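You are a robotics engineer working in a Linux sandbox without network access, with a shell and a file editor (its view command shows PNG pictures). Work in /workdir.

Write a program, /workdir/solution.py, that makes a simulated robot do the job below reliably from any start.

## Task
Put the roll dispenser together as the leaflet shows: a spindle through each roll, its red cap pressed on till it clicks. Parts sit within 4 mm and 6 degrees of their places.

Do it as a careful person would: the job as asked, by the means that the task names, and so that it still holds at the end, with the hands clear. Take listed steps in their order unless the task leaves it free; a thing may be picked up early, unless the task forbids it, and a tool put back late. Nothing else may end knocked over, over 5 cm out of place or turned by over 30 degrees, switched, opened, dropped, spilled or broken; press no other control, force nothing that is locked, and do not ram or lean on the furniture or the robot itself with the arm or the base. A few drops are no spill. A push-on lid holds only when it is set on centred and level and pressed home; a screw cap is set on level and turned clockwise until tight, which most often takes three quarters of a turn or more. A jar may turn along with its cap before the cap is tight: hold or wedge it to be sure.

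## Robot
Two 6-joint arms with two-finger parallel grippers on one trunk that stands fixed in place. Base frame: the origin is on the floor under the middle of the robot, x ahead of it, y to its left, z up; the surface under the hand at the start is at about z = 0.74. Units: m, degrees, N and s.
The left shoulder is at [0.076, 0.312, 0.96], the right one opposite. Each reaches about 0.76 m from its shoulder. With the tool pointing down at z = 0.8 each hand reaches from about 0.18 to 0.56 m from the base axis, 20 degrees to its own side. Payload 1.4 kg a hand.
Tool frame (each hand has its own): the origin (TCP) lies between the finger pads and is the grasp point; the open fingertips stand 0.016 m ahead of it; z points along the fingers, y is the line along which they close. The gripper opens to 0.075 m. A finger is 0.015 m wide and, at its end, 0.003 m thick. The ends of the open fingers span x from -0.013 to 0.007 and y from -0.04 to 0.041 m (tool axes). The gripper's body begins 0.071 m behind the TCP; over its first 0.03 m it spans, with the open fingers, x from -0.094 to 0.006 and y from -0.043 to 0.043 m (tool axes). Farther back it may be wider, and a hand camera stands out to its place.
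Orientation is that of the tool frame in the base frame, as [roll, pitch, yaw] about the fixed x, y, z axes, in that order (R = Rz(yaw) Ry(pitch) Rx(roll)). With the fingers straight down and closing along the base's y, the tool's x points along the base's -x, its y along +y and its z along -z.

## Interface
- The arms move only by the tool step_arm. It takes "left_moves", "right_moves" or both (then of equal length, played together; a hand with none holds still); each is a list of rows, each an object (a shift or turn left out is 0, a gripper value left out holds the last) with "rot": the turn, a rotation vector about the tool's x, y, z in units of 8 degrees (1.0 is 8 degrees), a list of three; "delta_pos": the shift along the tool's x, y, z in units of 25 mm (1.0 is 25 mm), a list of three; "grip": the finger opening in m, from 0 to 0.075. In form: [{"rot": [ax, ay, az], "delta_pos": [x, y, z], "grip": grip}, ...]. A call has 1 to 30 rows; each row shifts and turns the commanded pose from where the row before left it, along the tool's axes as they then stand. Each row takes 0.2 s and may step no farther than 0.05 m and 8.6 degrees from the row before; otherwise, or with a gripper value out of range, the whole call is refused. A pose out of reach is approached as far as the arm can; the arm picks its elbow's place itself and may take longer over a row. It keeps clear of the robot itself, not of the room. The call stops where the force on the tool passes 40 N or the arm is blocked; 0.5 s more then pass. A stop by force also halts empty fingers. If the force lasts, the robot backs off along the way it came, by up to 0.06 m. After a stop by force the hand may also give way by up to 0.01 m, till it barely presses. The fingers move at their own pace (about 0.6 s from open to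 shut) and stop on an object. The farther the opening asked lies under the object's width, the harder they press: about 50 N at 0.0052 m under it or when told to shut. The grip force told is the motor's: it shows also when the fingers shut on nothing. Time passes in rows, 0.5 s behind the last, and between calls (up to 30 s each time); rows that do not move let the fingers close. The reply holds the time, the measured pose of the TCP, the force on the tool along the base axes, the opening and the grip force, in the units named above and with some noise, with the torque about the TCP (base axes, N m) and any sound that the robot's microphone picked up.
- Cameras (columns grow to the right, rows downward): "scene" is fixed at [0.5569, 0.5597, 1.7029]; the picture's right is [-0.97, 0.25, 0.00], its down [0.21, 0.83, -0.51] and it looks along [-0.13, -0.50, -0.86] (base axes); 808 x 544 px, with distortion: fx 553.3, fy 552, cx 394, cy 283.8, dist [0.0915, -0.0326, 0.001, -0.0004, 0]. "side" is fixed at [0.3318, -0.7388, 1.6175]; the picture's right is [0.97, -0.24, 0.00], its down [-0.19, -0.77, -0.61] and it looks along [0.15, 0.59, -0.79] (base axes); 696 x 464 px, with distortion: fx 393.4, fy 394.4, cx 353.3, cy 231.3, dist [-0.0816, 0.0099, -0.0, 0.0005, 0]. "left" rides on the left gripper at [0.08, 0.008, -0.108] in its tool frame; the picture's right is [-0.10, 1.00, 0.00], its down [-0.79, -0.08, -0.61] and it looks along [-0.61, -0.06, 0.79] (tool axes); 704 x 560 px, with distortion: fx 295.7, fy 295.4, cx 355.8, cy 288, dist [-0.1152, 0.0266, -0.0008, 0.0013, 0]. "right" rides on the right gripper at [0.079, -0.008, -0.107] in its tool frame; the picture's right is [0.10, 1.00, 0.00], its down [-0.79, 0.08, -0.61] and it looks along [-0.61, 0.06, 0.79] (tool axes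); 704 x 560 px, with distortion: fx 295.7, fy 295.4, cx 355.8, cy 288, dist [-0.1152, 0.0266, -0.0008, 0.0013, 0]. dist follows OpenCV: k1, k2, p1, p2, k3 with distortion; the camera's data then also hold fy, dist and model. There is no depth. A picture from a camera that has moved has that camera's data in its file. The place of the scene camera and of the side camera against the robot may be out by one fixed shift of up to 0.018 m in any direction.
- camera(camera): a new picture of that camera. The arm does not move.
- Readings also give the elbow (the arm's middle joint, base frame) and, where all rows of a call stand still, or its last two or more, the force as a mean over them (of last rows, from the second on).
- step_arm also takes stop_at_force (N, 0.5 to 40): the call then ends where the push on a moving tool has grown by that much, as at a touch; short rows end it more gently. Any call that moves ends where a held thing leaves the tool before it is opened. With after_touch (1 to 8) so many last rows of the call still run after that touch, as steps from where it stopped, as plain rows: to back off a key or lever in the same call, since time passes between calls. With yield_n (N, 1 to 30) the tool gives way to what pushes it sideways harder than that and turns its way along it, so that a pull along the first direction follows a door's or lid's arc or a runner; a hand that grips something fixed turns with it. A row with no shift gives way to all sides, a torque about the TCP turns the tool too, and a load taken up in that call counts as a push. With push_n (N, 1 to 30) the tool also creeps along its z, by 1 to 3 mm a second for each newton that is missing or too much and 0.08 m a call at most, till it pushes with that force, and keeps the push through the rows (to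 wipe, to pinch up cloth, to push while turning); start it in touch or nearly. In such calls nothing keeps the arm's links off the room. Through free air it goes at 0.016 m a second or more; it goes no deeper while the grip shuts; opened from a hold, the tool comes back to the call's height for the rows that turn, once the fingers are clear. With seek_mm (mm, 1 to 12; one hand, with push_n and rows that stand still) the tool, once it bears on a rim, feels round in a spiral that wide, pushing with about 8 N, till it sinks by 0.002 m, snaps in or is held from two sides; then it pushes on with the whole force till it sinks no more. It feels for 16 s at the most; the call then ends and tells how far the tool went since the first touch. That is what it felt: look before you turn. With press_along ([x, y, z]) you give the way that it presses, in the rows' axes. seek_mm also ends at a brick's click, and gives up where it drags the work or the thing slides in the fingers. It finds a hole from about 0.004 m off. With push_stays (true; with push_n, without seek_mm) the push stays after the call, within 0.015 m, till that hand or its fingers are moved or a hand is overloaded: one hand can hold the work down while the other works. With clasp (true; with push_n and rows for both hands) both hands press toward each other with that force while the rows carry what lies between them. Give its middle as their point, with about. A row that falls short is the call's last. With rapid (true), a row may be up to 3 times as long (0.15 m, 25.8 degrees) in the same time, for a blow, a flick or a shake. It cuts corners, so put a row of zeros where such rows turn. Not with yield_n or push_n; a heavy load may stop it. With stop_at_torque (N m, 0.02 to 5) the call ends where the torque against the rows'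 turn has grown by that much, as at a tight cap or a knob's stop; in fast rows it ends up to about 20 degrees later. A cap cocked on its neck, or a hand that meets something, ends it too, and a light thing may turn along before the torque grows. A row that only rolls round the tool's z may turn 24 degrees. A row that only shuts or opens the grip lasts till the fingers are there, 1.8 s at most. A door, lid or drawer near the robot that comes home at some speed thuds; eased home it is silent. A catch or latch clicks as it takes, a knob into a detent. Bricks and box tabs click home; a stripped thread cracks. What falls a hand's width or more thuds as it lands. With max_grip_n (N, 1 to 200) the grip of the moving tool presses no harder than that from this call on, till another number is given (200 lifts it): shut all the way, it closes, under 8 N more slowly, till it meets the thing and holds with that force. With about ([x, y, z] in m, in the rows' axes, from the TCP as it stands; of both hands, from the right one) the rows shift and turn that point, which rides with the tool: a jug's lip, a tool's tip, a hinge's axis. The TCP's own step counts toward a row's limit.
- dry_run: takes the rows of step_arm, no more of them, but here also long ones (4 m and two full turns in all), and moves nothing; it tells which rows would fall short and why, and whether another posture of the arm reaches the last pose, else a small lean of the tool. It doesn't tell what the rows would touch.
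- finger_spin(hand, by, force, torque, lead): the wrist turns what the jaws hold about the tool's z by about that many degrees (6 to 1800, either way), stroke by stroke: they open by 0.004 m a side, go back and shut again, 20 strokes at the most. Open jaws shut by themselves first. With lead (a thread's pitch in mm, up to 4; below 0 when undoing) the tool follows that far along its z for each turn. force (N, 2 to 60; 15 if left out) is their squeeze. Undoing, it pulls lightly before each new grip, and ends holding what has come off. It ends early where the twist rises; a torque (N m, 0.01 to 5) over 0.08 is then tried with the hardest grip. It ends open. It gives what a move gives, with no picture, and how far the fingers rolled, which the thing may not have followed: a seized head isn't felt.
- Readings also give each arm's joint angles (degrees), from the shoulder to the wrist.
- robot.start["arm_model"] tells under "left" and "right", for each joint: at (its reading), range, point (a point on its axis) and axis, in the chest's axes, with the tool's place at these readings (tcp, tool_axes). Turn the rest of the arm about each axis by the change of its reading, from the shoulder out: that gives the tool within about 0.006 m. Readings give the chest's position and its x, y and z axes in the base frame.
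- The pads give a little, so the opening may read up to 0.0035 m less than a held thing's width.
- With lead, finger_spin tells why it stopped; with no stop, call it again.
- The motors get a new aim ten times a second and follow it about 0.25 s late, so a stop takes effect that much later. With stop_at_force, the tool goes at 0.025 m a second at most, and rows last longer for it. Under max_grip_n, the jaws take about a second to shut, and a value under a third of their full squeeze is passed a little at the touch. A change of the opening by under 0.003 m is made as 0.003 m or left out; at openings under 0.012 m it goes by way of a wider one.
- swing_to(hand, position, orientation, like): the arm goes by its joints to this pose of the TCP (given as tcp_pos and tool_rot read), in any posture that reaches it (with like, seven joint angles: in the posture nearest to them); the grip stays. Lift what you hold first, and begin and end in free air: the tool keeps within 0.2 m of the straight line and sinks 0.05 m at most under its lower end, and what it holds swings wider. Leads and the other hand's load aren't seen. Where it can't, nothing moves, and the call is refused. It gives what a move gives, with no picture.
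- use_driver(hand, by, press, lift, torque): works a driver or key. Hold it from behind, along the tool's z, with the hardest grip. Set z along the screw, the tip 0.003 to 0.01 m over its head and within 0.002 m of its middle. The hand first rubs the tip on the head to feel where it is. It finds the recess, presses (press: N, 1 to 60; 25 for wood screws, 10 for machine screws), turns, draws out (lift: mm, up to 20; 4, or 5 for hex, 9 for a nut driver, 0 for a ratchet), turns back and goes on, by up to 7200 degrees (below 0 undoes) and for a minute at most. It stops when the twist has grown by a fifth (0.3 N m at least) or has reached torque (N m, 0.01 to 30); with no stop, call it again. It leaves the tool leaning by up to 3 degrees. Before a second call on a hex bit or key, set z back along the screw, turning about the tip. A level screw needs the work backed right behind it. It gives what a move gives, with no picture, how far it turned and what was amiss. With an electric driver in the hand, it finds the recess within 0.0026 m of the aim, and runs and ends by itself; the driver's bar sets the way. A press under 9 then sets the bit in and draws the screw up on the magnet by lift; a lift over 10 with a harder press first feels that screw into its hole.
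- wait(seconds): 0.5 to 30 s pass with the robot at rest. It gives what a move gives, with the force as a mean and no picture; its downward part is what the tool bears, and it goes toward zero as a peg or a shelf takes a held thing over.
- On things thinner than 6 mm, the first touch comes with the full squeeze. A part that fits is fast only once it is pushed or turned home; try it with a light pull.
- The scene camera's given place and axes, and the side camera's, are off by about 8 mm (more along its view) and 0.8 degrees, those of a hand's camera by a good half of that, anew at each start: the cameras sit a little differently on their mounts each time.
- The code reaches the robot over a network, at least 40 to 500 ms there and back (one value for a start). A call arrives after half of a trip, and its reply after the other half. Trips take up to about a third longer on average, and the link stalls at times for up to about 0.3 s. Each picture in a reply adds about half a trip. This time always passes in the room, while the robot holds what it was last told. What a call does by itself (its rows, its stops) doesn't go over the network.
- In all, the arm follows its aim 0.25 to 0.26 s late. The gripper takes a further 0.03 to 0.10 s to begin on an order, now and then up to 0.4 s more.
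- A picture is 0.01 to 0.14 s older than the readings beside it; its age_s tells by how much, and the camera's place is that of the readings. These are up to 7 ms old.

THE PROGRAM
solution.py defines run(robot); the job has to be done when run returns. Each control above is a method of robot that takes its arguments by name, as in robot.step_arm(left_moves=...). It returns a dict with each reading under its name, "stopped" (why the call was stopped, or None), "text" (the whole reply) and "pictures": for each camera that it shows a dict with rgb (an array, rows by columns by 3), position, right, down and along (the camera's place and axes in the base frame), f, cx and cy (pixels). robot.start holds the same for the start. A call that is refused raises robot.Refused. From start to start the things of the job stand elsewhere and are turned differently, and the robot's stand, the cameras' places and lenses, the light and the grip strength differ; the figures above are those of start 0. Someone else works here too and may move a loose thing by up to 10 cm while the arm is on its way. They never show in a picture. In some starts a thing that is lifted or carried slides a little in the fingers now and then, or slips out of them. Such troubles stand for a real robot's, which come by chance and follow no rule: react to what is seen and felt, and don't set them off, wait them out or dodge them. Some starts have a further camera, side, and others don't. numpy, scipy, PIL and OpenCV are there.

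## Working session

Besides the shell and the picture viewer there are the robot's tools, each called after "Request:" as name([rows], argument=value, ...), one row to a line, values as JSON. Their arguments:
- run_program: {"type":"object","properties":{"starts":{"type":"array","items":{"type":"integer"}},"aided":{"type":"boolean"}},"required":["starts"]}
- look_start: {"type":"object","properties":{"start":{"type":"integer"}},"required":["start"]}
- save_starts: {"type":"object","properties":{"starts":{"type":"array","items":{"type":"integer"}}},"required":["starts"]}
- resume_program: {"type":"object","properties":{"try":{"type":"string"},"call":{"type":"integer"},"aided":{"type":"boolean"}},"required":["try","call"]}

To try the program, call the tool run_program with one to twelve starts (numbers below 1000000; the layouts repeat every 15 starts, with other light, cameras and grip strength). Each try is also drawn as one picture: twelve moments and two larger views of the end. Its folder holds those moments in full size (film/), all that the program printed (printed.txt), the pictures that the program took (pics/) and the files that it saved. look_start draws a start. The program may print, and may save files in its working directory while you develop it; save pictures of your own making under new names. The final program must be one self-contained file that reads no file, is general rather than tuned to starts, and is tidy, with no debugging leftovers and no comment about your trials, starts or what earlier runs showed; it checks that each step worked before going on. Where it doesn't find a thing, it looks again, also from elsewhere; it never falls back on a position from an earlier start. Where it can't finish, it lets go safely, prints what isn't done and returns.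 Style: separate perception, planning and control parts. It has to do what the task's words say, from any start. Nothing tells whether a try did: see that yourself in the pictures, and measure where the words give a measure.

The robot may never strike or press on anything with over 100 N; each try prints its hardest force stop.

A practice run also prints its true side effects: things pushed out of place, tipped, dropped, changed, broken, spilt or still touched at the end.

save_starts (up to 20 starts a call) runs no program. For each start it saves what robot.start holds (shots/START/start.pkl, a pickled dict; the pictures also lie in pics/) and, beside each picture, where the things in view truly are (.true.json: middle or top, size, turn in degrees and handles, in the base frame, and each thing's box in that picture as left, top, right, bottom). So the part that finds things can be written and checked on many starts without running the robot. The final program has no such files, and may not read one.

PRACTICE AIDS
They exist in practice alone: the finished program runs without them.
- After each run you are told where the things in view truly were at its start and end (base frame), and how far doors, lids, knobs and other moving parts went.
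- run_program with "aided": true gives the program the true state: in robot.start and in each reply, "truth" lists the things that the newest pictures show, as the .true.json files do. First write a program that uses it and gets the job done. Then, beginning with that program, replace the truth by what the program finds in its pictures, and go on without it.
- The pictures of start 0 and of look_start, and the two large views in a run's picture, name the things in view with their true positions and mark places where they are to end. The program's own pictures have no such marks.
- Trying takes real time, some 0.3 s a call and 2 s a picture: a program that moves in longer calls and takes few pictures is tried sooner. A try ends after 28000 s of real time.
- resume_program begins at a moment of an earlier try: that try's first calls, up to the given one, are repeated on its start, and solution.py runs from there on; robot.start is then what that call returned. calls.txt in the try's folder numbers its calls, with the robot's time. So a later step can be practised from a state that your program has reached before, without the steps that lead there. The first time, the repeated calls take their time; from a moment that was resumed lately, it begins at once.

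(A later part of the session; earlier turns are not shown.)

```bash
cd /workdir; cat src/g_plan.py
```

```text
# ======================================================================================
# Planning: clearance and ways through the air
# ======================================================================================
FAR = 0.03
HAND_BALLS = ((-0.044, 0, -0.08), (0.06, 0, -0.11))


@functools.lru_cache(maxsize=None)
def hand_skin():
    """Points on the shut hand, the way that each goes as it opens, and the margin that each keeps."""
    shape = gripper_shape(20)
    fine, coarse = shape.skin(5 * MM), shape.skin(16 * MM)
    points = np.vstack([fine[fine[:, 2] > -0.025], coarse[coarse[:, 2] <= -0.025]])
    points = np.vstack([points[shape.distance(points) > -1 * MM], WRIST_IN_TOOL])
    way = np.outer(np.sign(points[:, 1]) * (points[:, 2] > -0.06), EY / 2)
    return points - 0.02 * way, way, np.r_[0.007 * ramp(-points[:-1, 2], 0.0, 0.07), 0.055]


@functools.lru_cache(maxsize=None)
def thing_skin(shape):
    return shape.skin(0.016 if min(shape.high - shape.low) > 0.05 else 0.01)


class Space:
    """The table, the known things and the other arm at each of the given postures, as obstacles for one hand."""

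    def __init__(self, belief, hand, skip=(), postures=()):
        self.belief, self.hand, other = belief, hand, OTHER[hand]
        solids = [(belief.shapes[name], belief.pose(name), 0.015 if name == 'leaflet' else 0.0)
                  for name in belief.known() if name not in skip and belief.parent[name] != hand]
        solids.append((mount_shape(), np.eye(4), 0.0))
        solids += [(belief.gripper(other), belief.tool_at(other, q), 0.008) for q in postures]
        self.arm = np.reshape([belief.balls(other, q) for q in postures], (-1, 3))
        self.hands = np.reshape([apply(belief.tool_at(other, q), HAND_BALLS) for q in postures], (-1, 3))
        self.solids = [(shape, inverse(T), margin) for shape, T, margin in solids]
        boxes = np.array([apply(T, lattice(*zip(s.low - margin, s.high + margin))) for s, T, margin in solids])
        self.lows, self.highs = boxes.min(1), boxes.max(1)

    def gaps(self, poses, points, margins=0.0, table=1.0, far=FAR):
        """For each pose, how far its points stay from everything (far at most); table scales the height."""
        poses = np.reshape(poses, (-1, 4, 4))
        world = poses[:, :3, :3] @ points.T + poses[:, :3, 3:]
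        margins = np.broadcast_to(margins, len(points))
        gaps = np.minimum((world[:, 2] - TABLE - margins).min(1) * table, far)
        low, high = world - margins - far, world + margins + far
        overlap = (low.min((0, 2)) < self.highs) & (high.max((0, 2)) > self.lows)
        for k in np.flatnonzero(overlap.all(1)):
            shape, back, margin = self.solids[k]
            near = ((low < self.highs[k, :, None]) & (high > self.lows[k, :, None])).all(1) & (gaps[:, None] > 0)
            which, point = np.nonzero(near)
            if len(which):
                distances = shape.distance(apply(back, world[which, :, point]))
                np.minimum.at(gaps, which, distances - margins[point] - margin)
        for centre in self.arm:
            if norm(np.clip(centre, low.min((0, 2)), high.max((0, 2))) - centre) < ARM_RADIUS:
                gaps = np.minimum(gaps, (norm(world - centre[:, None], axis=1) - margins).min(1) - ARM_RADIUS - 0.01)
        return gaps

    def hand_gaps(self, tools, opening, table=1.0, far=FAR):
        points, way, margins = hand_skin()
        return self.gaps(tools, points + opening * way, margins, table, far)

    def moving_gaps(self, joints, opening):
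        """The same at these joint angles, for the hand, what it holds, and its arm against the other one."""
        belief, load = self.belief, self.belief.load(self.hand)
        tools = np.array([belief.tool_at(self.hand, q) for q in joints])
        gaps = self.hand_gaps(tools, opening)
        if load:
            gaps = np.minimum(gaps, self.gaps(tools @ belief.local[load], thing_skin(belief.shapes[load])))
        arms = np.array([belief.balls(self.hand, q) for q in joints])
        apart = norm(arms[:, :, None] - np.vstack([self.arm, self.hands]), axis=3).min((1, 2), initial=1.0)
        return np.minimum(gaps, apart - 2 * ARM_RADIUS - 0.01)


def joint_line(a, b, step=4 * DEG):
    return np.linspace(a, b, int(np.abs((b - a) * (1.3, 1.3, 1, 1, 1, 0.7)).max() / step) + 2)[1:]


def plan_way(belief, hand, goal, opening):
    """Joint angles to go through toward the goal, over the things; None if there is no clear way."""
    space, start = Space(belief, hand, postures=[belief.joints(OTHER[hand])]), belief.joints(hand)

    def raised(q, angle):
        q = q + np.array([0, -1.2, 0.2, 1, 0, 0]) * angle * DEG
        q[3] = min(q[3], JOINT_HIGH[3] - 3 * DEG + belief.local[f'joints {hand}'][3])
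        return q
    ends, best = space.moving_gaps([start, goal], opening), (-np.inf, None)
    if ends[1] < min(ends[0], 0):
        return None
    for up, down in sorted(itertools.product((0, 3, 6, 10, 16, 26), repeat=2), key=sum):
        corners = [start] + [raised(q, angle) for q, angle in ((start, up), (goal, down)) if angle] + [goal]
        way = np.vstack([joint_line(a, b) for a, b in zip(corners, corners[1:])])
        steps = np.arange(len(way))
        needed = np.minimum(np.minimum(ends[0] + 2 * MM * steps, ends[1] + 2 * MM * steps[::-1]) - 3 * MM, 0.025)
        found = space.moving_gaps(way, opening)
        if (found >= needed).all():
            return corners[1:]
        if (found >= np.minimum(needed, 0.008)).all() and (found - needed).min() > best[0]:
            best = (found - needed).min(), corners[1:]
    return best[1]


def plan_view(belief, hands, targets, rays, distances, postures=()):
    """A hand and a pose of its tool from which its camera sees the targets, the first along one of the rays."""
    rolls = np.array([turn(EZ * roll * DEG) for roll in range(0, 360, 20)])
    aims = np.array([facing(unit((u, v, 1))).T for u, v in ((0, -0.5), (0, -0.25), (0.5, -0.45), (-0.5, -0.45))])
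    turns = np.array([facing(ray) for ray in rays])[:, None, None] @ rolls[:, None] @ aims
    turns = turns.reshape(len(rays), -1, 3, 3)
    cameras = np.tile(np.eye(4), (len(distances), *turns.shape[:2], 1, 1))
    cameras[..., :3, :3] = turns
    cameras[..., :3, 3] = targets[0] - np.multiply.outer(distances, rays)[:, :, None]
    cameras = cameras.reshape(-1, 4, 4)
    points = (targets - cameras[:, None, :3, 3]) @ cameras[:, :3, :3]
    u, v = np.abs(points[..., 0] / points[..., 2]), points[..., 1] / points[..., 2]
    hidden = (points[..., 2] < 0.05) | (u > 1.05) | (v < -0.9) | (v > np.maximum(u - 0.5, -0.2))
    entries = []
    for hand in hands:
        tools = cameras @ inverse(belief.local[f'camera {hand}'])
        q, room = belief.joints_for(hand, tools)
        costs = 6 * hidden.mean(1) + 2 * ramp(room, 12 * DEG, 2 * DEG) + 0.5 * norm(q - belief.joints(hand), axis=1)
        space = Space(belief, hand, postures=postures)
        for k in [k for k in np.argsort(costs) if room[k] > 2 * DEG][:150]:
            if space.moving_gaps([q[k]], OPEN)[0] > 0.025:
                entries.append((costs[k], hand, tools[k]))
                break
    return min(entries, key=lambda entry: entry[0])[1:] if entries else None


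def facing(ray):
    """A rotation that turns z into the ray."""
    side = unit(np.cross(ray, EX if abs(ray[0]) < 0.8 else EY))
    return np.c_[side, np.cross(ray, side), ray]


def downward(azimuths, tilts):
    """Rays that slant down by these tilts from the vertical, toward these azimuths."""
    return np.array([turn(EZ * azimuth) @ turn(EY * -tilt * DEG) @ -EZ for azimuth in azimuths for tilt in tilts])


# ======================================================================================
# Planning: grasps
# ======================================================================================
def grasp_pose(along, pitch, flip, depth):
    """The tool in the frame of a long thing that it takes from above; the pitch leans it toward +x."""
    R = turn(EY * pitch) @ turn(EZ * np.pi * flip) @ TOOL_DOWN
    return pose(EX * along - R[:, 2] * depth, R)


def backed(tool, distance):
    """The tool drawn back along its fingers."""
    return tool @ pose(EZ * -distance)


HOVER = 0.065
# One end of a transfer: its choices, each a row of poses of the thing (the first is where the fingers
# close or open), what each choice costs, the fingers' opening, and what may be touched.
Station = namedtuple('Station', 'places costs opening skip')
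Grasps = namedtuple('Grasps', 'poses costs')
Choice = namedtuple('Choice', 'cost hand grasp picks')


def tools_at(station, grasps):
    """Tool poses by grasp, choice and step; the last two steps lead away along the fingers."""
    tools = station.places @ np.reshape(grasps, (-1, 1, 1, 4, 4))
    return np.concatenate([tools, backed(tools[:, :, :1], 0.03), backed(tools[:, :, :1], HOVER)], 2)


def reach_costs(belief, hand, tools, leeway):
    room = belief.joints_for(hand, tools)[1].min(-1) + leeway * 2.5 * DEG
    return np.where(room > 2 * DEG, 2 * ramp(room, 10 * DEG, 2 * DEG) ** 2, np.inf)


def cheapest(space, station, tools, costs, limit, leeway):
    """The cost and number of the station's best choice, with its clearance counted in."""
    best, order = (np.inf, None), np.argsort(costs)
    for batch in np.split(order, range(6, len(order), 6)):
        batch = batch[costs[batch] < min(limit, best[0] - 0.5)]
        if not len(batch):
            break
        gaps = space.hand_gaps(tools[batch, 0], station.opening, 2.5, 0.008) + leeway * 2 * MM
        for k, gap in sorted(zip(batch, gaps), key=lambda entry: costs[entry[0]] + narrowness(entry[1])):
            if costs[k] + narrowness(gap) < min(limit, best[0]):
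                gap = min(gap, space.hand_gaps(tools[k, 1:], station.opening, 2.5, 0.008).min() + leeway * 2 * MM)
                best = min(best, (costs[k] + narrowness(gap), k), key=lambda entry: entry[0])
    return best


def narrowness(gap):
    return 3 * ramp(gap, 6.5 * MM, 1.5 * MM) ** 2 if gap > 1.5 * MM else np.inf


def choose_grasp(belief, hands, grasps, stations, leeway=False, enough=8):
    """The hand, the grasp and the choice at each station that cost the least together, or None.

    With leeway, the margins that a first plan keeps may be used up.
    """
    entries, best = [], Choice(np.inf, None, None, None)
    tools = [tools_at(station, grasps.poses) for station in stations]
    for hand in hands:
        costs = [station.costs + reach_costs(belief, hand, T, leeway) for station, T in zip(stations, tools)]
        spaces = [Space(belief, hand, station.skip) for station in stations]
        bounds = grasps.costs + sum(c.min(1) for c in costs)
        entries += [(bounds[g], g, hand, costs, spaces) for g in np.flatnonzero(np.isfinite(bounds))]
    for total, g, hand, costs, spaces in sorted(entries, key=lambda entry: entry[0])[:80]:
        enough -= best.hand is not None
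        if total >= best.cost - 0.1 or enough < 0:
            break
        picks = []
        for station, T, c, space in zip(stations, tools, costs, spaces):
            if total < best.cost:
                total -= c[g].min()
                cost, k = cheapest(space, station, T[g], c[g], best.cost - total, leeway)
                total, picks = total + cost, picks + [k]
        if total < best.cost:
            best = Choice(total, hand, grasps.poses[g], picks)
    return best if best.hand else None


def any_grasp(belief, hands, grasps, stations):
    """The same, with leeway where there is no grasp without it."""
    return choose_grasp(belief, hands, grasps, stations) or choose_grasp(belief, hands, grasps, stations, leeway=True)


def one_grasp(grasp):
    return Grasps(grasp[None], np.zeros(1))


def keep_grasp(belief, hand, grasp, stations):
    return choose_grasp(belief, [hand], one_grasp(grasp), stations, leeway=True)


def grasps_of(alongs, pitches, depth, along_unit=30):
    """All grasps at these places (mm) and pitches (degrees); those in the middle and upright cost least."""
    table = lattice(alongs, pitches, (0, 1))
    poses = np.array([grasp_pose(along * MM, pitch * DEG, flip, depth) for along, pitch, flip in table])
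    return Grasps(poses, (table[:, 0] / along_unit) ** 2 + (table[:, 1] / 30) ** 2)


def usual_grasps(grasps):
    """The cheapest grasp of each orientation."""
    poses = grasps.poses[np.argsort(grasps.costs)]
    return poses[np.sort(np.unique(poses[:, :3, :3].round(3) + 0.0, axis=0, return_index=True)[1])]


def round_station(rows, costs, opening, skip, most_lean, lifts=(0,)):
    """Any of these rows of poses, with the hand leaning sideways by up to so many degrees, if need be a little high."""
    table = lattice(range(len(rows)), np.linspace(-1, 1, 2 * (most_lean // 6) + 1) * most_lean, lifts)
    places = [shifted(np.array(rows[int(k)]) @ spun(EX * lean * DEG), EZ * lift * MM) for k, lean, lift in table]
    extra = 2 * (table[:, 1] / max(most_lean, 1)) ** 2 + (table[:, 2] / 4) ** 2
    return Station(np.array(places), np.array(costs)[table[:, 0].astype(int)] + extra, opening, skip)


def upright_grasp(local):
    """The tool as seen from the round thing in it, rolled about the thing's axis till it stands above."""
    grasp = inverse(local)
    return spun(EX * -np.arctan2(grasp[1, 2], -grasp[2, 2])) @ grasp
```

```bash
cd /workdir; cat src/h_work.py
```

```text
# ======================================================================================
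# Planning: how each part is held, and where it goes
# ======================================================================================
SPINDLE_STOP, SPINDLE_HOME, SPINDLE_START, CAP_HOME, CAP_START = 0.002, 0.004, 0.258, -0.127, -0.152
BAR_SEAT = pose((0, PEG_ROW, PLATE_TOP + 0.011))
ABOVE = 0.05
# How far the fingers open where a part sits among the others on the frame.
ROLL_RELEASE, END_RELEASE, BAR_RELEASE = 0.053, 0.042, 0.026
Hold = namedtuple('Hold', 'width opening force')
HOLDS = {'frame': Hold(0.008, 0.03, 200), 'bar': Hold(0.02, 0.036, 200),
         **dict.fromkeys(ROLLS, Hold(0.044, 0.058, 20)), **dict.fromkeys(SPINDLES + CAPS, Hold(0.027, 0.044, 200))}


def end_grasps(side, table):
    """Grasps of a knob or cap in which the fingers point toward the frame but stay off its wall."""
    poses = [grasp_pose(side * along * MM, side * pitch * DEG, flip, 0.006) for along, pitch, flip, _ in table]
    return Grasps(np.array(poses), np.array(table)[:, 3])


def wall_grasps():
    """The frame is drawn by the tooth of a wall that is nearest to its middle."""
    grasps = grasps_of([0], range(-30, 31, 10), 0.0)
    teeth = [pose((side * 0.109, -0.008, 0.04), turn(EZ * np.pi / 2)) for side in (1, -1)]
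    return Grasps(np.vstack([tooth @ grasps.poses for tooth in teeth]), np.tile(grasps.costs, 2))


KNOB_GRASPS = end_grasps(1, [(125.5, 25, 0, 0), (130, 33, 1, 0.3), (124.5, 16, 0, 0.2), (128, 40, 1, 0.6),
                             (124, 6, 0, 0.5), (124.5, -5, 0, 0.9), (126.5, 33, 0, 1)])
CAP_GRASPS = end_grasps(-1, [(2, 33, 1, 0), (6, 33, 0, 0.3), (1.5, 22, 1, 0.3), (4, 40, 0, 0.6),
                             (1.5, 10, 1, 0.7), (1.5, -2, 1, 1.2), (2.5, 42, 1, 1.3)])
# The hands and grasps that fit a part, and the wider choice of grasps that serves to shift it.
FITTING = {'frame': (HANDS, wall_grasps()), 'bar': (HANDS, grasps_of((-25, 0, 25), range(-27, 28, 9), 0.012)),
           **dict.fromkeys(ROLLS, (HANDS, grasps_of(range(-30, 31, 15), range(-36, 37, 9), 0.008))),
           **dict.fromkeys(SPINDLES, (['right'], KNOB_GRASPS)), **dict.fromkeys(CAPS, (['left'], CAP_GRASPS))}
SHIFTING = {'bar': grasps_of(range(-80, 81, 20), range(-45, 46, 9), 0.009, 40),
            **dict.fromkeys(ROLLS, grasps_of(range(-80, 81, 20), range(-45, 46, 9), 0.008)),
            **dict.fromkeys(SPINDLES, grasps_of([123], range(-36, 37, 9), 0.006, 200)),
            **dict.fromkeys(CAPS, grasps_of([0], range(-45, 46, 9), 0.006))}
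TIPPING = grasps_of([0], (-60, -55, -50, 50, 55, 60), 0.006)


def spindle_pose(cradle, x, knob_up, tip_up):
    """A spindle's pose in the frame's own axes, with its two ends so much above a cradle's axis."""
    slope = (knob_up - tip_up) / (KNOB_FACE + SPINDLE_HALF)
    return on_axis(cradle, x, tip_up + slope * SPINDLE_HALF) @ spun(EY * -slope)


def with_tip_moved(spindle, shift):
    """A spindle's pose, swung about its knob."""
    knob = apply(spindle, EX * KNOB_FACE)
    return pose(knob) @ spun(np.cross(shift, EX) / (KNOB_FACE + SPINDLE_HALF)) @ pose(-knob) @ spindle


def stands_on_end(belief, name):
    return abs(belief.pose(name)[2, 0]) > 0.8


def pick_station(belief, name):
    """Where a thing lies now; the bar can be taken a little askew, as the jaws then square it."""
    most_lean = 0 if name == 'frame' else 18 if name == 'bar' else 180 if stands_on_end(belief, name) else 42
    cramped = name in ROLLS and (belief.parent[name] == 'frame' or name in belief.fallen)
    opening = ROLL_RELEASE if cramped else HOLDS[name].opening
    lifts = (0,) if most_lean == 0 else (0, 3, 6, 9) if name in ROLLS else (0, 3, 6) if name == 'bar' else (0, 2, 4)
    return round_station([[levelled(belief.pose(name))]], [0], opening, (), most_lean, lifts)


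def seat_station(belief, name, seat):
    """A roll or the bar is lowered onto its seat in the frame, either way round."""
    places = [belief.pose('frame') @ seat @ way_round for way_round in BOTH_WAYS]
    opening, most_lean = (BAR_RELEASE, 0) if name == 'bar' else (ROLL_RELEASE, 42)
    return round_station([[T, shifted(T, EZ * ABOVE)] for T in places], [0, 0], opening, (name,), most_lean)


# A spindle's way, from home back to where it sets out: its x, and how far its tip rides above the axis.
# The tip enters the near slot high, sinks to its bottom to meet the roll's core, and rises for the far slot.
LANE_STOPS = np.array([(4, 0.5), (13, 4), (22, 5.5), (41, 5.5), (110, 3), (170, 1), (213, -1),
                       (227, -2), (239, -2.5), (239, 8.5), (258, 8.5)]) * MM
Lane = namedtuple('Lane', 'home past_far_slot in_far_slot before_far_slot deep midway '
                          'entered at_core sunk in_slot start raised')


def lane_station(belief, name, cradle):
    """The poses of that way; the knob rides high where it has to."""
    frame, rows, costs = belief.pose('frame'), [], []
    space = Space(belief, 'right', (name, 'frame', *ROLLS))
    for rise in (0, 1, 2):
        knob_ups = np.interp(LANE_STOPS[:, 0], (0.01, 0.04, 0.16), (0.001, 0.002 + 0.002 * rise, 0.002 + 0.007 * rise))
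        row = [frame @ spindle_pose(cradle, x, knob_up, tip_up) for (x, tip_up), knob_up in zip(LANE_STOPS, knob_ups)]
        rows.append(row + [shifted(row[-1], EZ * 0.035)])
        costs.append(0.3 * rise + narrowness(space.gaps(row, thing_skin(belief.shapes[name])).min()))
    return round_station(rows, costs, END_RELEASE, (name,), 30)


def cap_station(belief, name, cradle):
    stops = (CAP_HOME, 0), (CAP_START, 0), (CAP_START, 0.03)
    places = [belief.pose('frame') @ on_axis(cradle, x, up) for x, up in stops]
    return round_station([places], [0], END_RELEASE, (name, belief.seated(SPINDLES, cradle)), 30)


def plan_hook(belief, name):
    """A hand, and the two poses between which its shut fingers draw a thing nearer."""
    T, (half, radius, _) = levelled(belief.pose(name)), belief.shapes[name].high / MM
    if T[:2, 1] @ (T[:2, 3] - shoulder('left' if T[1, 3] > 0 else 'right')[:2]) < 0:
        T = T @ HALF_TURN
    alongs = (-70, 0, 70) if half > 70 else [0]
    table = lattice(alongs, radius + np.arange(8, 33, 4), (-6, -2, 2, 5), range(20, 56, 5), (0, 15, 165, 180, 195, 345))
    poses = [pose(np.array([x, y, z]) * MM) @ pose(R=turn(EX * lean * DEG) @ turn(EZ * spin * DEG) @ TOOL_DOWN)
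             @ pose(EZ * -0.016) for x, y, z, lean, spin in table]
    clear = Space(belief, 'right').hand_gaps(T @ poses, 0.0, far=0.008) > 2 * MM
    grasps = Grasps(np.array(poses)[clear], (table[:, 1] / 20 + table[:, 2] / 4 + table[:, 3] / 30)[clear])
    row = [T @ pose(EY * -way) for way in (0, 0.04, 0.075)]
    choice = choose_grasp(belief, HANDS, grasps, [Station(np.array([row]), np.zeros(1), 0.0, (name,))])
    return choice and (choice.hand, row[0] @ choice.grasp, row[-1] @ choice.grasp)


# ======================================================================================
# Planning: room to work in
# ======================================================================================
# Areas in the frame's own axes (middle, half size): under the frame, at the spindles' way in,
# along all of their lane, and where the caps are pressed on.
FOOTPRINT = (0.0, 0.0), (0.113, 0.104)
GATE = (0.143, 0.016), (0.03, 0.088)
LANE = (0.265, 0.016), (0.152, 0.088)
CAP_SIDE = (-0.185, 0.016), (0.075, 0.088)
LEANS = (-22, -11, 0, 11, 22)
Slide = namedtuple('Slide', 'cost way in_the_way')


def outside(areas, sites, points):
    """How far points stay outside the areas of a frame at one site or at many."""
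    local = (points[..., :2] - sites[..., None, :2, 3]) @ sites[..., :2, :2]
    return np.min([(np.abs(local - middle) - half).max(-1) for middle, half in areas], 0)


def inside_table(belief, points):
    low, high = belief.table_top
    return np.minimum(points[..., :2] - low, high - points[..., :2]).min(-1)


def ground_plan(belief, names):
    skins = [apply(belief.pose(name), thing_skin(belief.shapes[name])) for name in names]
    points = np.vstack([*skins, np.zeros((1, 3))])
    points = points[points[:, 2] < TABLE + 0.12]
    return points[np.unique(np.round(points[:, :2] / 0.012), axis=0, return_index=True)[1]]


def lying_about(belief, names):
    return [name for name in names if belief.knows(name) and belief.parent[name] is None]


def fixtures(belief):
    """What stays where it is: the leaflet, the rest and the spindles on it."""
    return lying_about(belief, ('leaflet', 'rest')) + belief.children('rest')


def frame_gaps(belief, sites, names):
    """How far the things stay from a frame at each of the sites."""
    return outside([FOOTPRINT], sites, ground_plan(belief, names)).min(-1)


def edge_gaps(belief, sites):
    """How far its corners stay inside the table's edge and in front of the robot's platform."""
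    corners = lattice((-1, 1), (-1, 1), [0]) * (*FOOTPRINT[1], 0)
    corners = np.swapaxes(sites[..., :3, :3] @ corners.T + sites[..., :3, 3:], -1, -2)
    return np.minimum(inside_table(belief, corners) + 0.025, corners[..., 0] - 0.165).min(-1)


def in_lanes(belief, sites, name):
    """Whether a thing lies where the spindles or the caps come in."""
    return (outside([LANE, CAP_SIDE], sites, ground_plan(belief, [name])).min(-1) < 0.015) & (name not in ROLLS)


def loose_things(belief):
    return lying_about(belief, (*ROLLS, *SPINDLES, *CAPS, 'bar'))


def rooms_along(belief, hands, rows, grasps, leans=LEANS):
    """The joints' least room along rows of poses, for each hand and grasp, at the lean that suits it best."""
    tools = np.array([[spun(EX * lean * DEG) @ grasp for grasp in grasps] for lean in leans])
    slant = 18 * DEG * (1 + tools[:, :, 2, 2])
    return np.concatenate([(belief.joints_for(hand, rows[..., None, None, :, :] @ tools)[1].min(-3) - slant).max(-2)
                           for hand in hands], -1)


def fitting_rooms(belief, name, sites):
    """The same for fitting a part: by site of the frame, by cradle that it may go to, and by hand and grasp."""
    if name in SPINDLES + CAPS:
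        xs = (CAP_HOME, CAP_START) if name in CAPS else (SPINDLE_HOME, 0.09, 0.18, SPINDLE_START)
        rows = [[on_axis(cradle, x, 0.01) for x in xs] for cradle in (0, 2)]
    else:
        seat = BAR_SEAT if name == 'bar' else on_axis(ROLLS.index(name))
        rows = [[seat, shifted(seat, EZ * HOVER)]]
    hands, grasps = FITTING[name]
    leans = LEANS if name in SPINDLES + CAPS else [0]
    return rooms_along(belief, hands, sites[:, None, None] @ rows, usual_grasps(grasps), leans)


def work_costs(belief, sites):
    """How near to their limits the joints come at each site of the frame, and how many parts need two grasps."""
    rooms, costs = [], np.zeros(len(sites))
    for names in (SPINDLES, CAPS, ['bar'], ROLLS[:1]):
        hands, grasps = FITTING[names[0]]
        fits = fitting_rooms(belief, names[0], sites)
        rooms.append(fits.max(2).min(1))
        for name in filter(belief.knows, names):
            picks = rooms_along(belief, hands, belief.pose(name)[None], usual_grasps(grasps))
            costs += 0.8 * ramp(np.minimum(fits, picks).max(2), 7 * DEG, 0).mean(1)
    room = np.min(rooms, 0)
    return np.where(room > DEG, costs + 4 * ramp(room, 14 * DEG, DEG) ** 2, np.inf)


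def site_costs(belief, sites):
    """What speaks against doing the job at each site: the table's edge, fixtures, and the arms' reach."""
    fixed = ground_plan(belief, fixtures(belief))
    gap, gate, lane = (outside(areas, sites, fixed).min(1) for areas in ([FOOTPRINT], [GATE, CAP_SIDE], [LANE]))
    gap = np.minimum(gap, edge_gaps(belief, sites))
    costs = 3 * ramp(gap, 0.045, 0.015) ** 2 + 3 * ramp(gate, 0.05, 0.0) ** 2 + ramp(lane, 0.025, 0.0)
    costs[(gap < 0.015) | (gate < 0)] = np.inf
    for batch in np.array_split(np.flatnonzero(np.isfinite(costs)), 10):
        costs[batch] += work_costs(belief, sites[batch])
    return costs + 0.3 * sum(in_lanes(belief, sites, name) for name in loose_things(belief))


def plan_slide(belief, site):
    """The best way to slide the frame to a site, round a corner if need be, and what has to be shifted first."""
    start = belief.pose('frame')
    short = wrap(heading(site) - heading(start))
    angles = [short] + [short - np.copysign(2 * np.pi, short)] * bool(abs(short) > 120 * DEG)
    table = lattice(*[np.arange(-3, 4) * 0.035] * 2, (0.05, 0.5, 0.95), angles)
    corners = np.c_[(start[:2, 3] + site[:2, 3]) / 2 + table[:, :2], table[:, 2] * table[:, 3]]
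    ends = np.c_[np.tile(site[:2, 3], (len(table), 1)), table[:, 3]]
    states = np.concatenate([np.linspace(np.r_[start[:2, 3], 0], corners, 11), np.linspace(corners, ends, 11)[1:]])
    ways = flat_pose(states[..., 0], states[..., 1], TABLE, heading(start) + states[..., 2])

    def judged(gaps, least):
        return (gaps < min(gaps[0, 0] - 3 * MM, least)).any(0), 2 * (ramp(gaps, 0.035, 0.01) ** 2).mean(0)
    blocked, costs = judged(np.minimum(frame_gaps(belief, ways, fixtures(belief)), edge_gaps(belief, ways)), 0.014)
    costs += np.where(blocked, np.inf, 1.5 * norm(np.diff(states, axis=0) * (1, 1, 0.1), axis=2).sum(0))
    hits = {}
    for name in loose_things(belief):
        hits[name], tight = judged(frame_gaps(belief, ways, [name]), 0.02)
        costs += np.where(hits[name], 0.7, tight)
    best = np.argmin(costs)
    return Slide(costs[best], ways[:, best], [name for name in hits if hits[name][best]])


def slide_station(slide):
    """All of a slide or, where no one grasp can follow it that far, its first part."""
    rows = [slide.way[np.linspace(last, 0, 21).round().astype(int)] for last in (20, 15, 11, 7)]
    costs = np.array([0, 3, 3.5, 4]) + (0 if np.isfinite(slide.cost) else np.inf)
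    return Station(np.array(rows), costs, HOLDS['frame'].opening, ('frame', *slide.in_the_way))


def choose_site(belief):
    """Where the frame had best stand, so that one hand can work at each of its ends."""
    now = belief.pose('frame')
    x, y, yaw = lattice(range(320, 531, 15), range(-260, 381, 20), range(-120, -59, 6)).T
    sites = np.vstack([[now], flat_pose(x * MM, y * MM, TABLE, yaw * DEG)])
    costs = site_costs(belief, sites)
    guesses = costs + 1.5 * norm(sites[:, :2, 3] - now[:2, 3], axis=1)
    guesses += 0.7 * sum(frame_gaps(belief, sites, [name]) < 0.02 for name in loose_things(belief))
    tried, best = [], (costs[0] - 0.4, now)
    for k in np.argsort(guesses):
        if guesses[k] >= best[0] or len(tried) > 15:
            break
        if all(norm(sites[k, :2, 3] - place) > 0.025 for place in tried):
            tried.append(sites[k, :2, 3])
            slide = plan_slide(belief, sites[k])
            stations = [pick_station(belief, 'frame')._replace(skip=slide.in_the_way), slide_station(slide)]
            if costs[k] + slide.cost < best[0] and choose_grasp(belief, *FITTING['frame'], stations):
                best = costs[k] + slide.cost, sites[k]
    return best[1]


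def free_spots(belief, name, sites):
    """Poses of a thing on the table that are clear of the work at the frame's sites, and their room."""
    shape = belief.shapes[name]
    x, y, yaw = lattice(range(250, 581, 30), range(-600, 601, 30), range(0, 360, 30)).T
    spots = flat_pose(x * MM, y * MM, 0, yaw * DEG) @ stance(name)
    axis = spots[:, None, :3, 3] + spots[:, None, :3, 0] * np.linspace(shape.low[0], shape.high[0], 9)[:, None]
    others = [other for other in belief.known() if other != name and belief.parent[other] not in HANDS]
    taken = cKDTree(ground_plan(belief, others)[:, :2])
    gaps = [taken.query(axis[..., :2])[0], inside_table(belief, axis) - 0.01, axis[..., 0] - 0.18]
    gaps += [outside([FOOTPRINT], site, axis) - 0.015 for site in sites]
    for area, parts in ((LANE, SPINDLES), (GATE, CAPS), (CAP_SIDE, CAPS)):
        if name not in ROLLS and any(belief.parent.get(part) != 'frame' for part in parts):
            gaps.append(outside([area], sites[-1], axis))
    gap = np.min(gaps, (0, 2)) - shape.high[1]
    return spots[gap > 0.024], gap[gap > 0.024]


def spot_station(belief, name, sites, targets=()):
    """The best free spots to which a thing can be brought, and from which it can go on to the frame.

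    The frame is to stand at the last of the sites; the targets, where known, are the thing's stations there.
    """
    def linked(hands, grasps, elsewhere):
        rooms = [rooms_along(belief, hands, spots[:, None], backed(grasps, way), [0]) for way in (0, HOVER)]
        return np.min(rooms, 0) - 5 * np.maximum(min(elsewhere.max(), 7 * DEG) - elsewhere, 0)
    now, (spots, gap) = belief.pose(name), free_spots(belief, name, sites)
    if belief.parent[name] in HANDS:
        there = linked([belief.parent[name]], upright_grasp(belief.local[name])[None], np.zeros(1))
    else:
        grasps = usual_grasps(SHIFTING[name])
        there = linked(HANDS, grasps, rooms_along(belief, HANDS, levelled(now)[None], grasps))
    hands, grasps = FITTING[name][0], usual_grasps(FITTING[name][1])
    fits = fitting_rooms(belief, name, sites[-1][None])[0].min(0)
    if targets:
        choices = [choose_grasp(belief, [hand], one_grasp(grasp), targets) for hand in hands for grasp in grasps]
        fits = np.array([(8 - choice.cost if choice else -20) * DEG for choice in choices])
    onward = linked(hands, grasps, fits)
    way = norm(spots[:, :2, 3] - now[:2, 3], axis=1)
    costs = 2 * ramp(gap, 0.06, 0.024) ** 2 + 1.5 * way + 3 * (way < 0.06) * (spots[:, :3, 0] @ now[:3, 0] > 0.9)
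    costs += 2 * ramp(onward.max(1), 14 * DEG, 0) ** 2 + 10 * ramp(onward.max(1), 2 * DEG, -30 * DEG)
    order = np.argsort(costs + 12 * ramp(there.max(1), 6 * DEG, -10 * DEG))
    yaws = np.arctan2(spots[order, 1, 0], spots[order, 0, 0]).round(2)
    best = order[sorted({*range(16), *(k for yaw in set(yaws) for k in np.flatnonzero(yaws == yaw)[:2])})]
    tools = spots[best] @ grasps[onward[best].argmax(1) % len(grasps)]
    tight = ramp(Space(belief, hands[0], (name,)).hand_gaps(tools, HOLDS[name].opening, 9), 0.012, 0.002)
    rows = [[spots[k], shifted(spots[k], EZ * ABOVE)] for k in best]
    return round_station(rows, costs[best] + 5 * tight, HOLDS[name].opening, (name,), 0 if name == 'bar' else 18)


def tipping_station(belief, name):
    """Free spots at which a cap or the bar is set down on an edge, from which it falls onto its proper side."""
    tilt, lift, opening = (EY * 27 * DEG, 0.006, 0.036) if name in CAPS else (EX * 55 * DEG, 0.006, 0.027)
    spots, gaps = free_spots(belief, name, [belief.pose('frame')])
    costs = 2 * ramp(gaps, 0.07, 0.024) ** 2 + 3 * norm(spots[:, :2, 3] - belief.pose(name)[:2, 3], axis=1)
    places = np.concatenate([shifted(spots, EZ * lift) @ spun(way * tilt) for way in (1, -1)])
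    return Station(np.stack([places, shifted(places, EZ * ABOVE)], 1), np.tile(costs, 2), opening, (name,))
```

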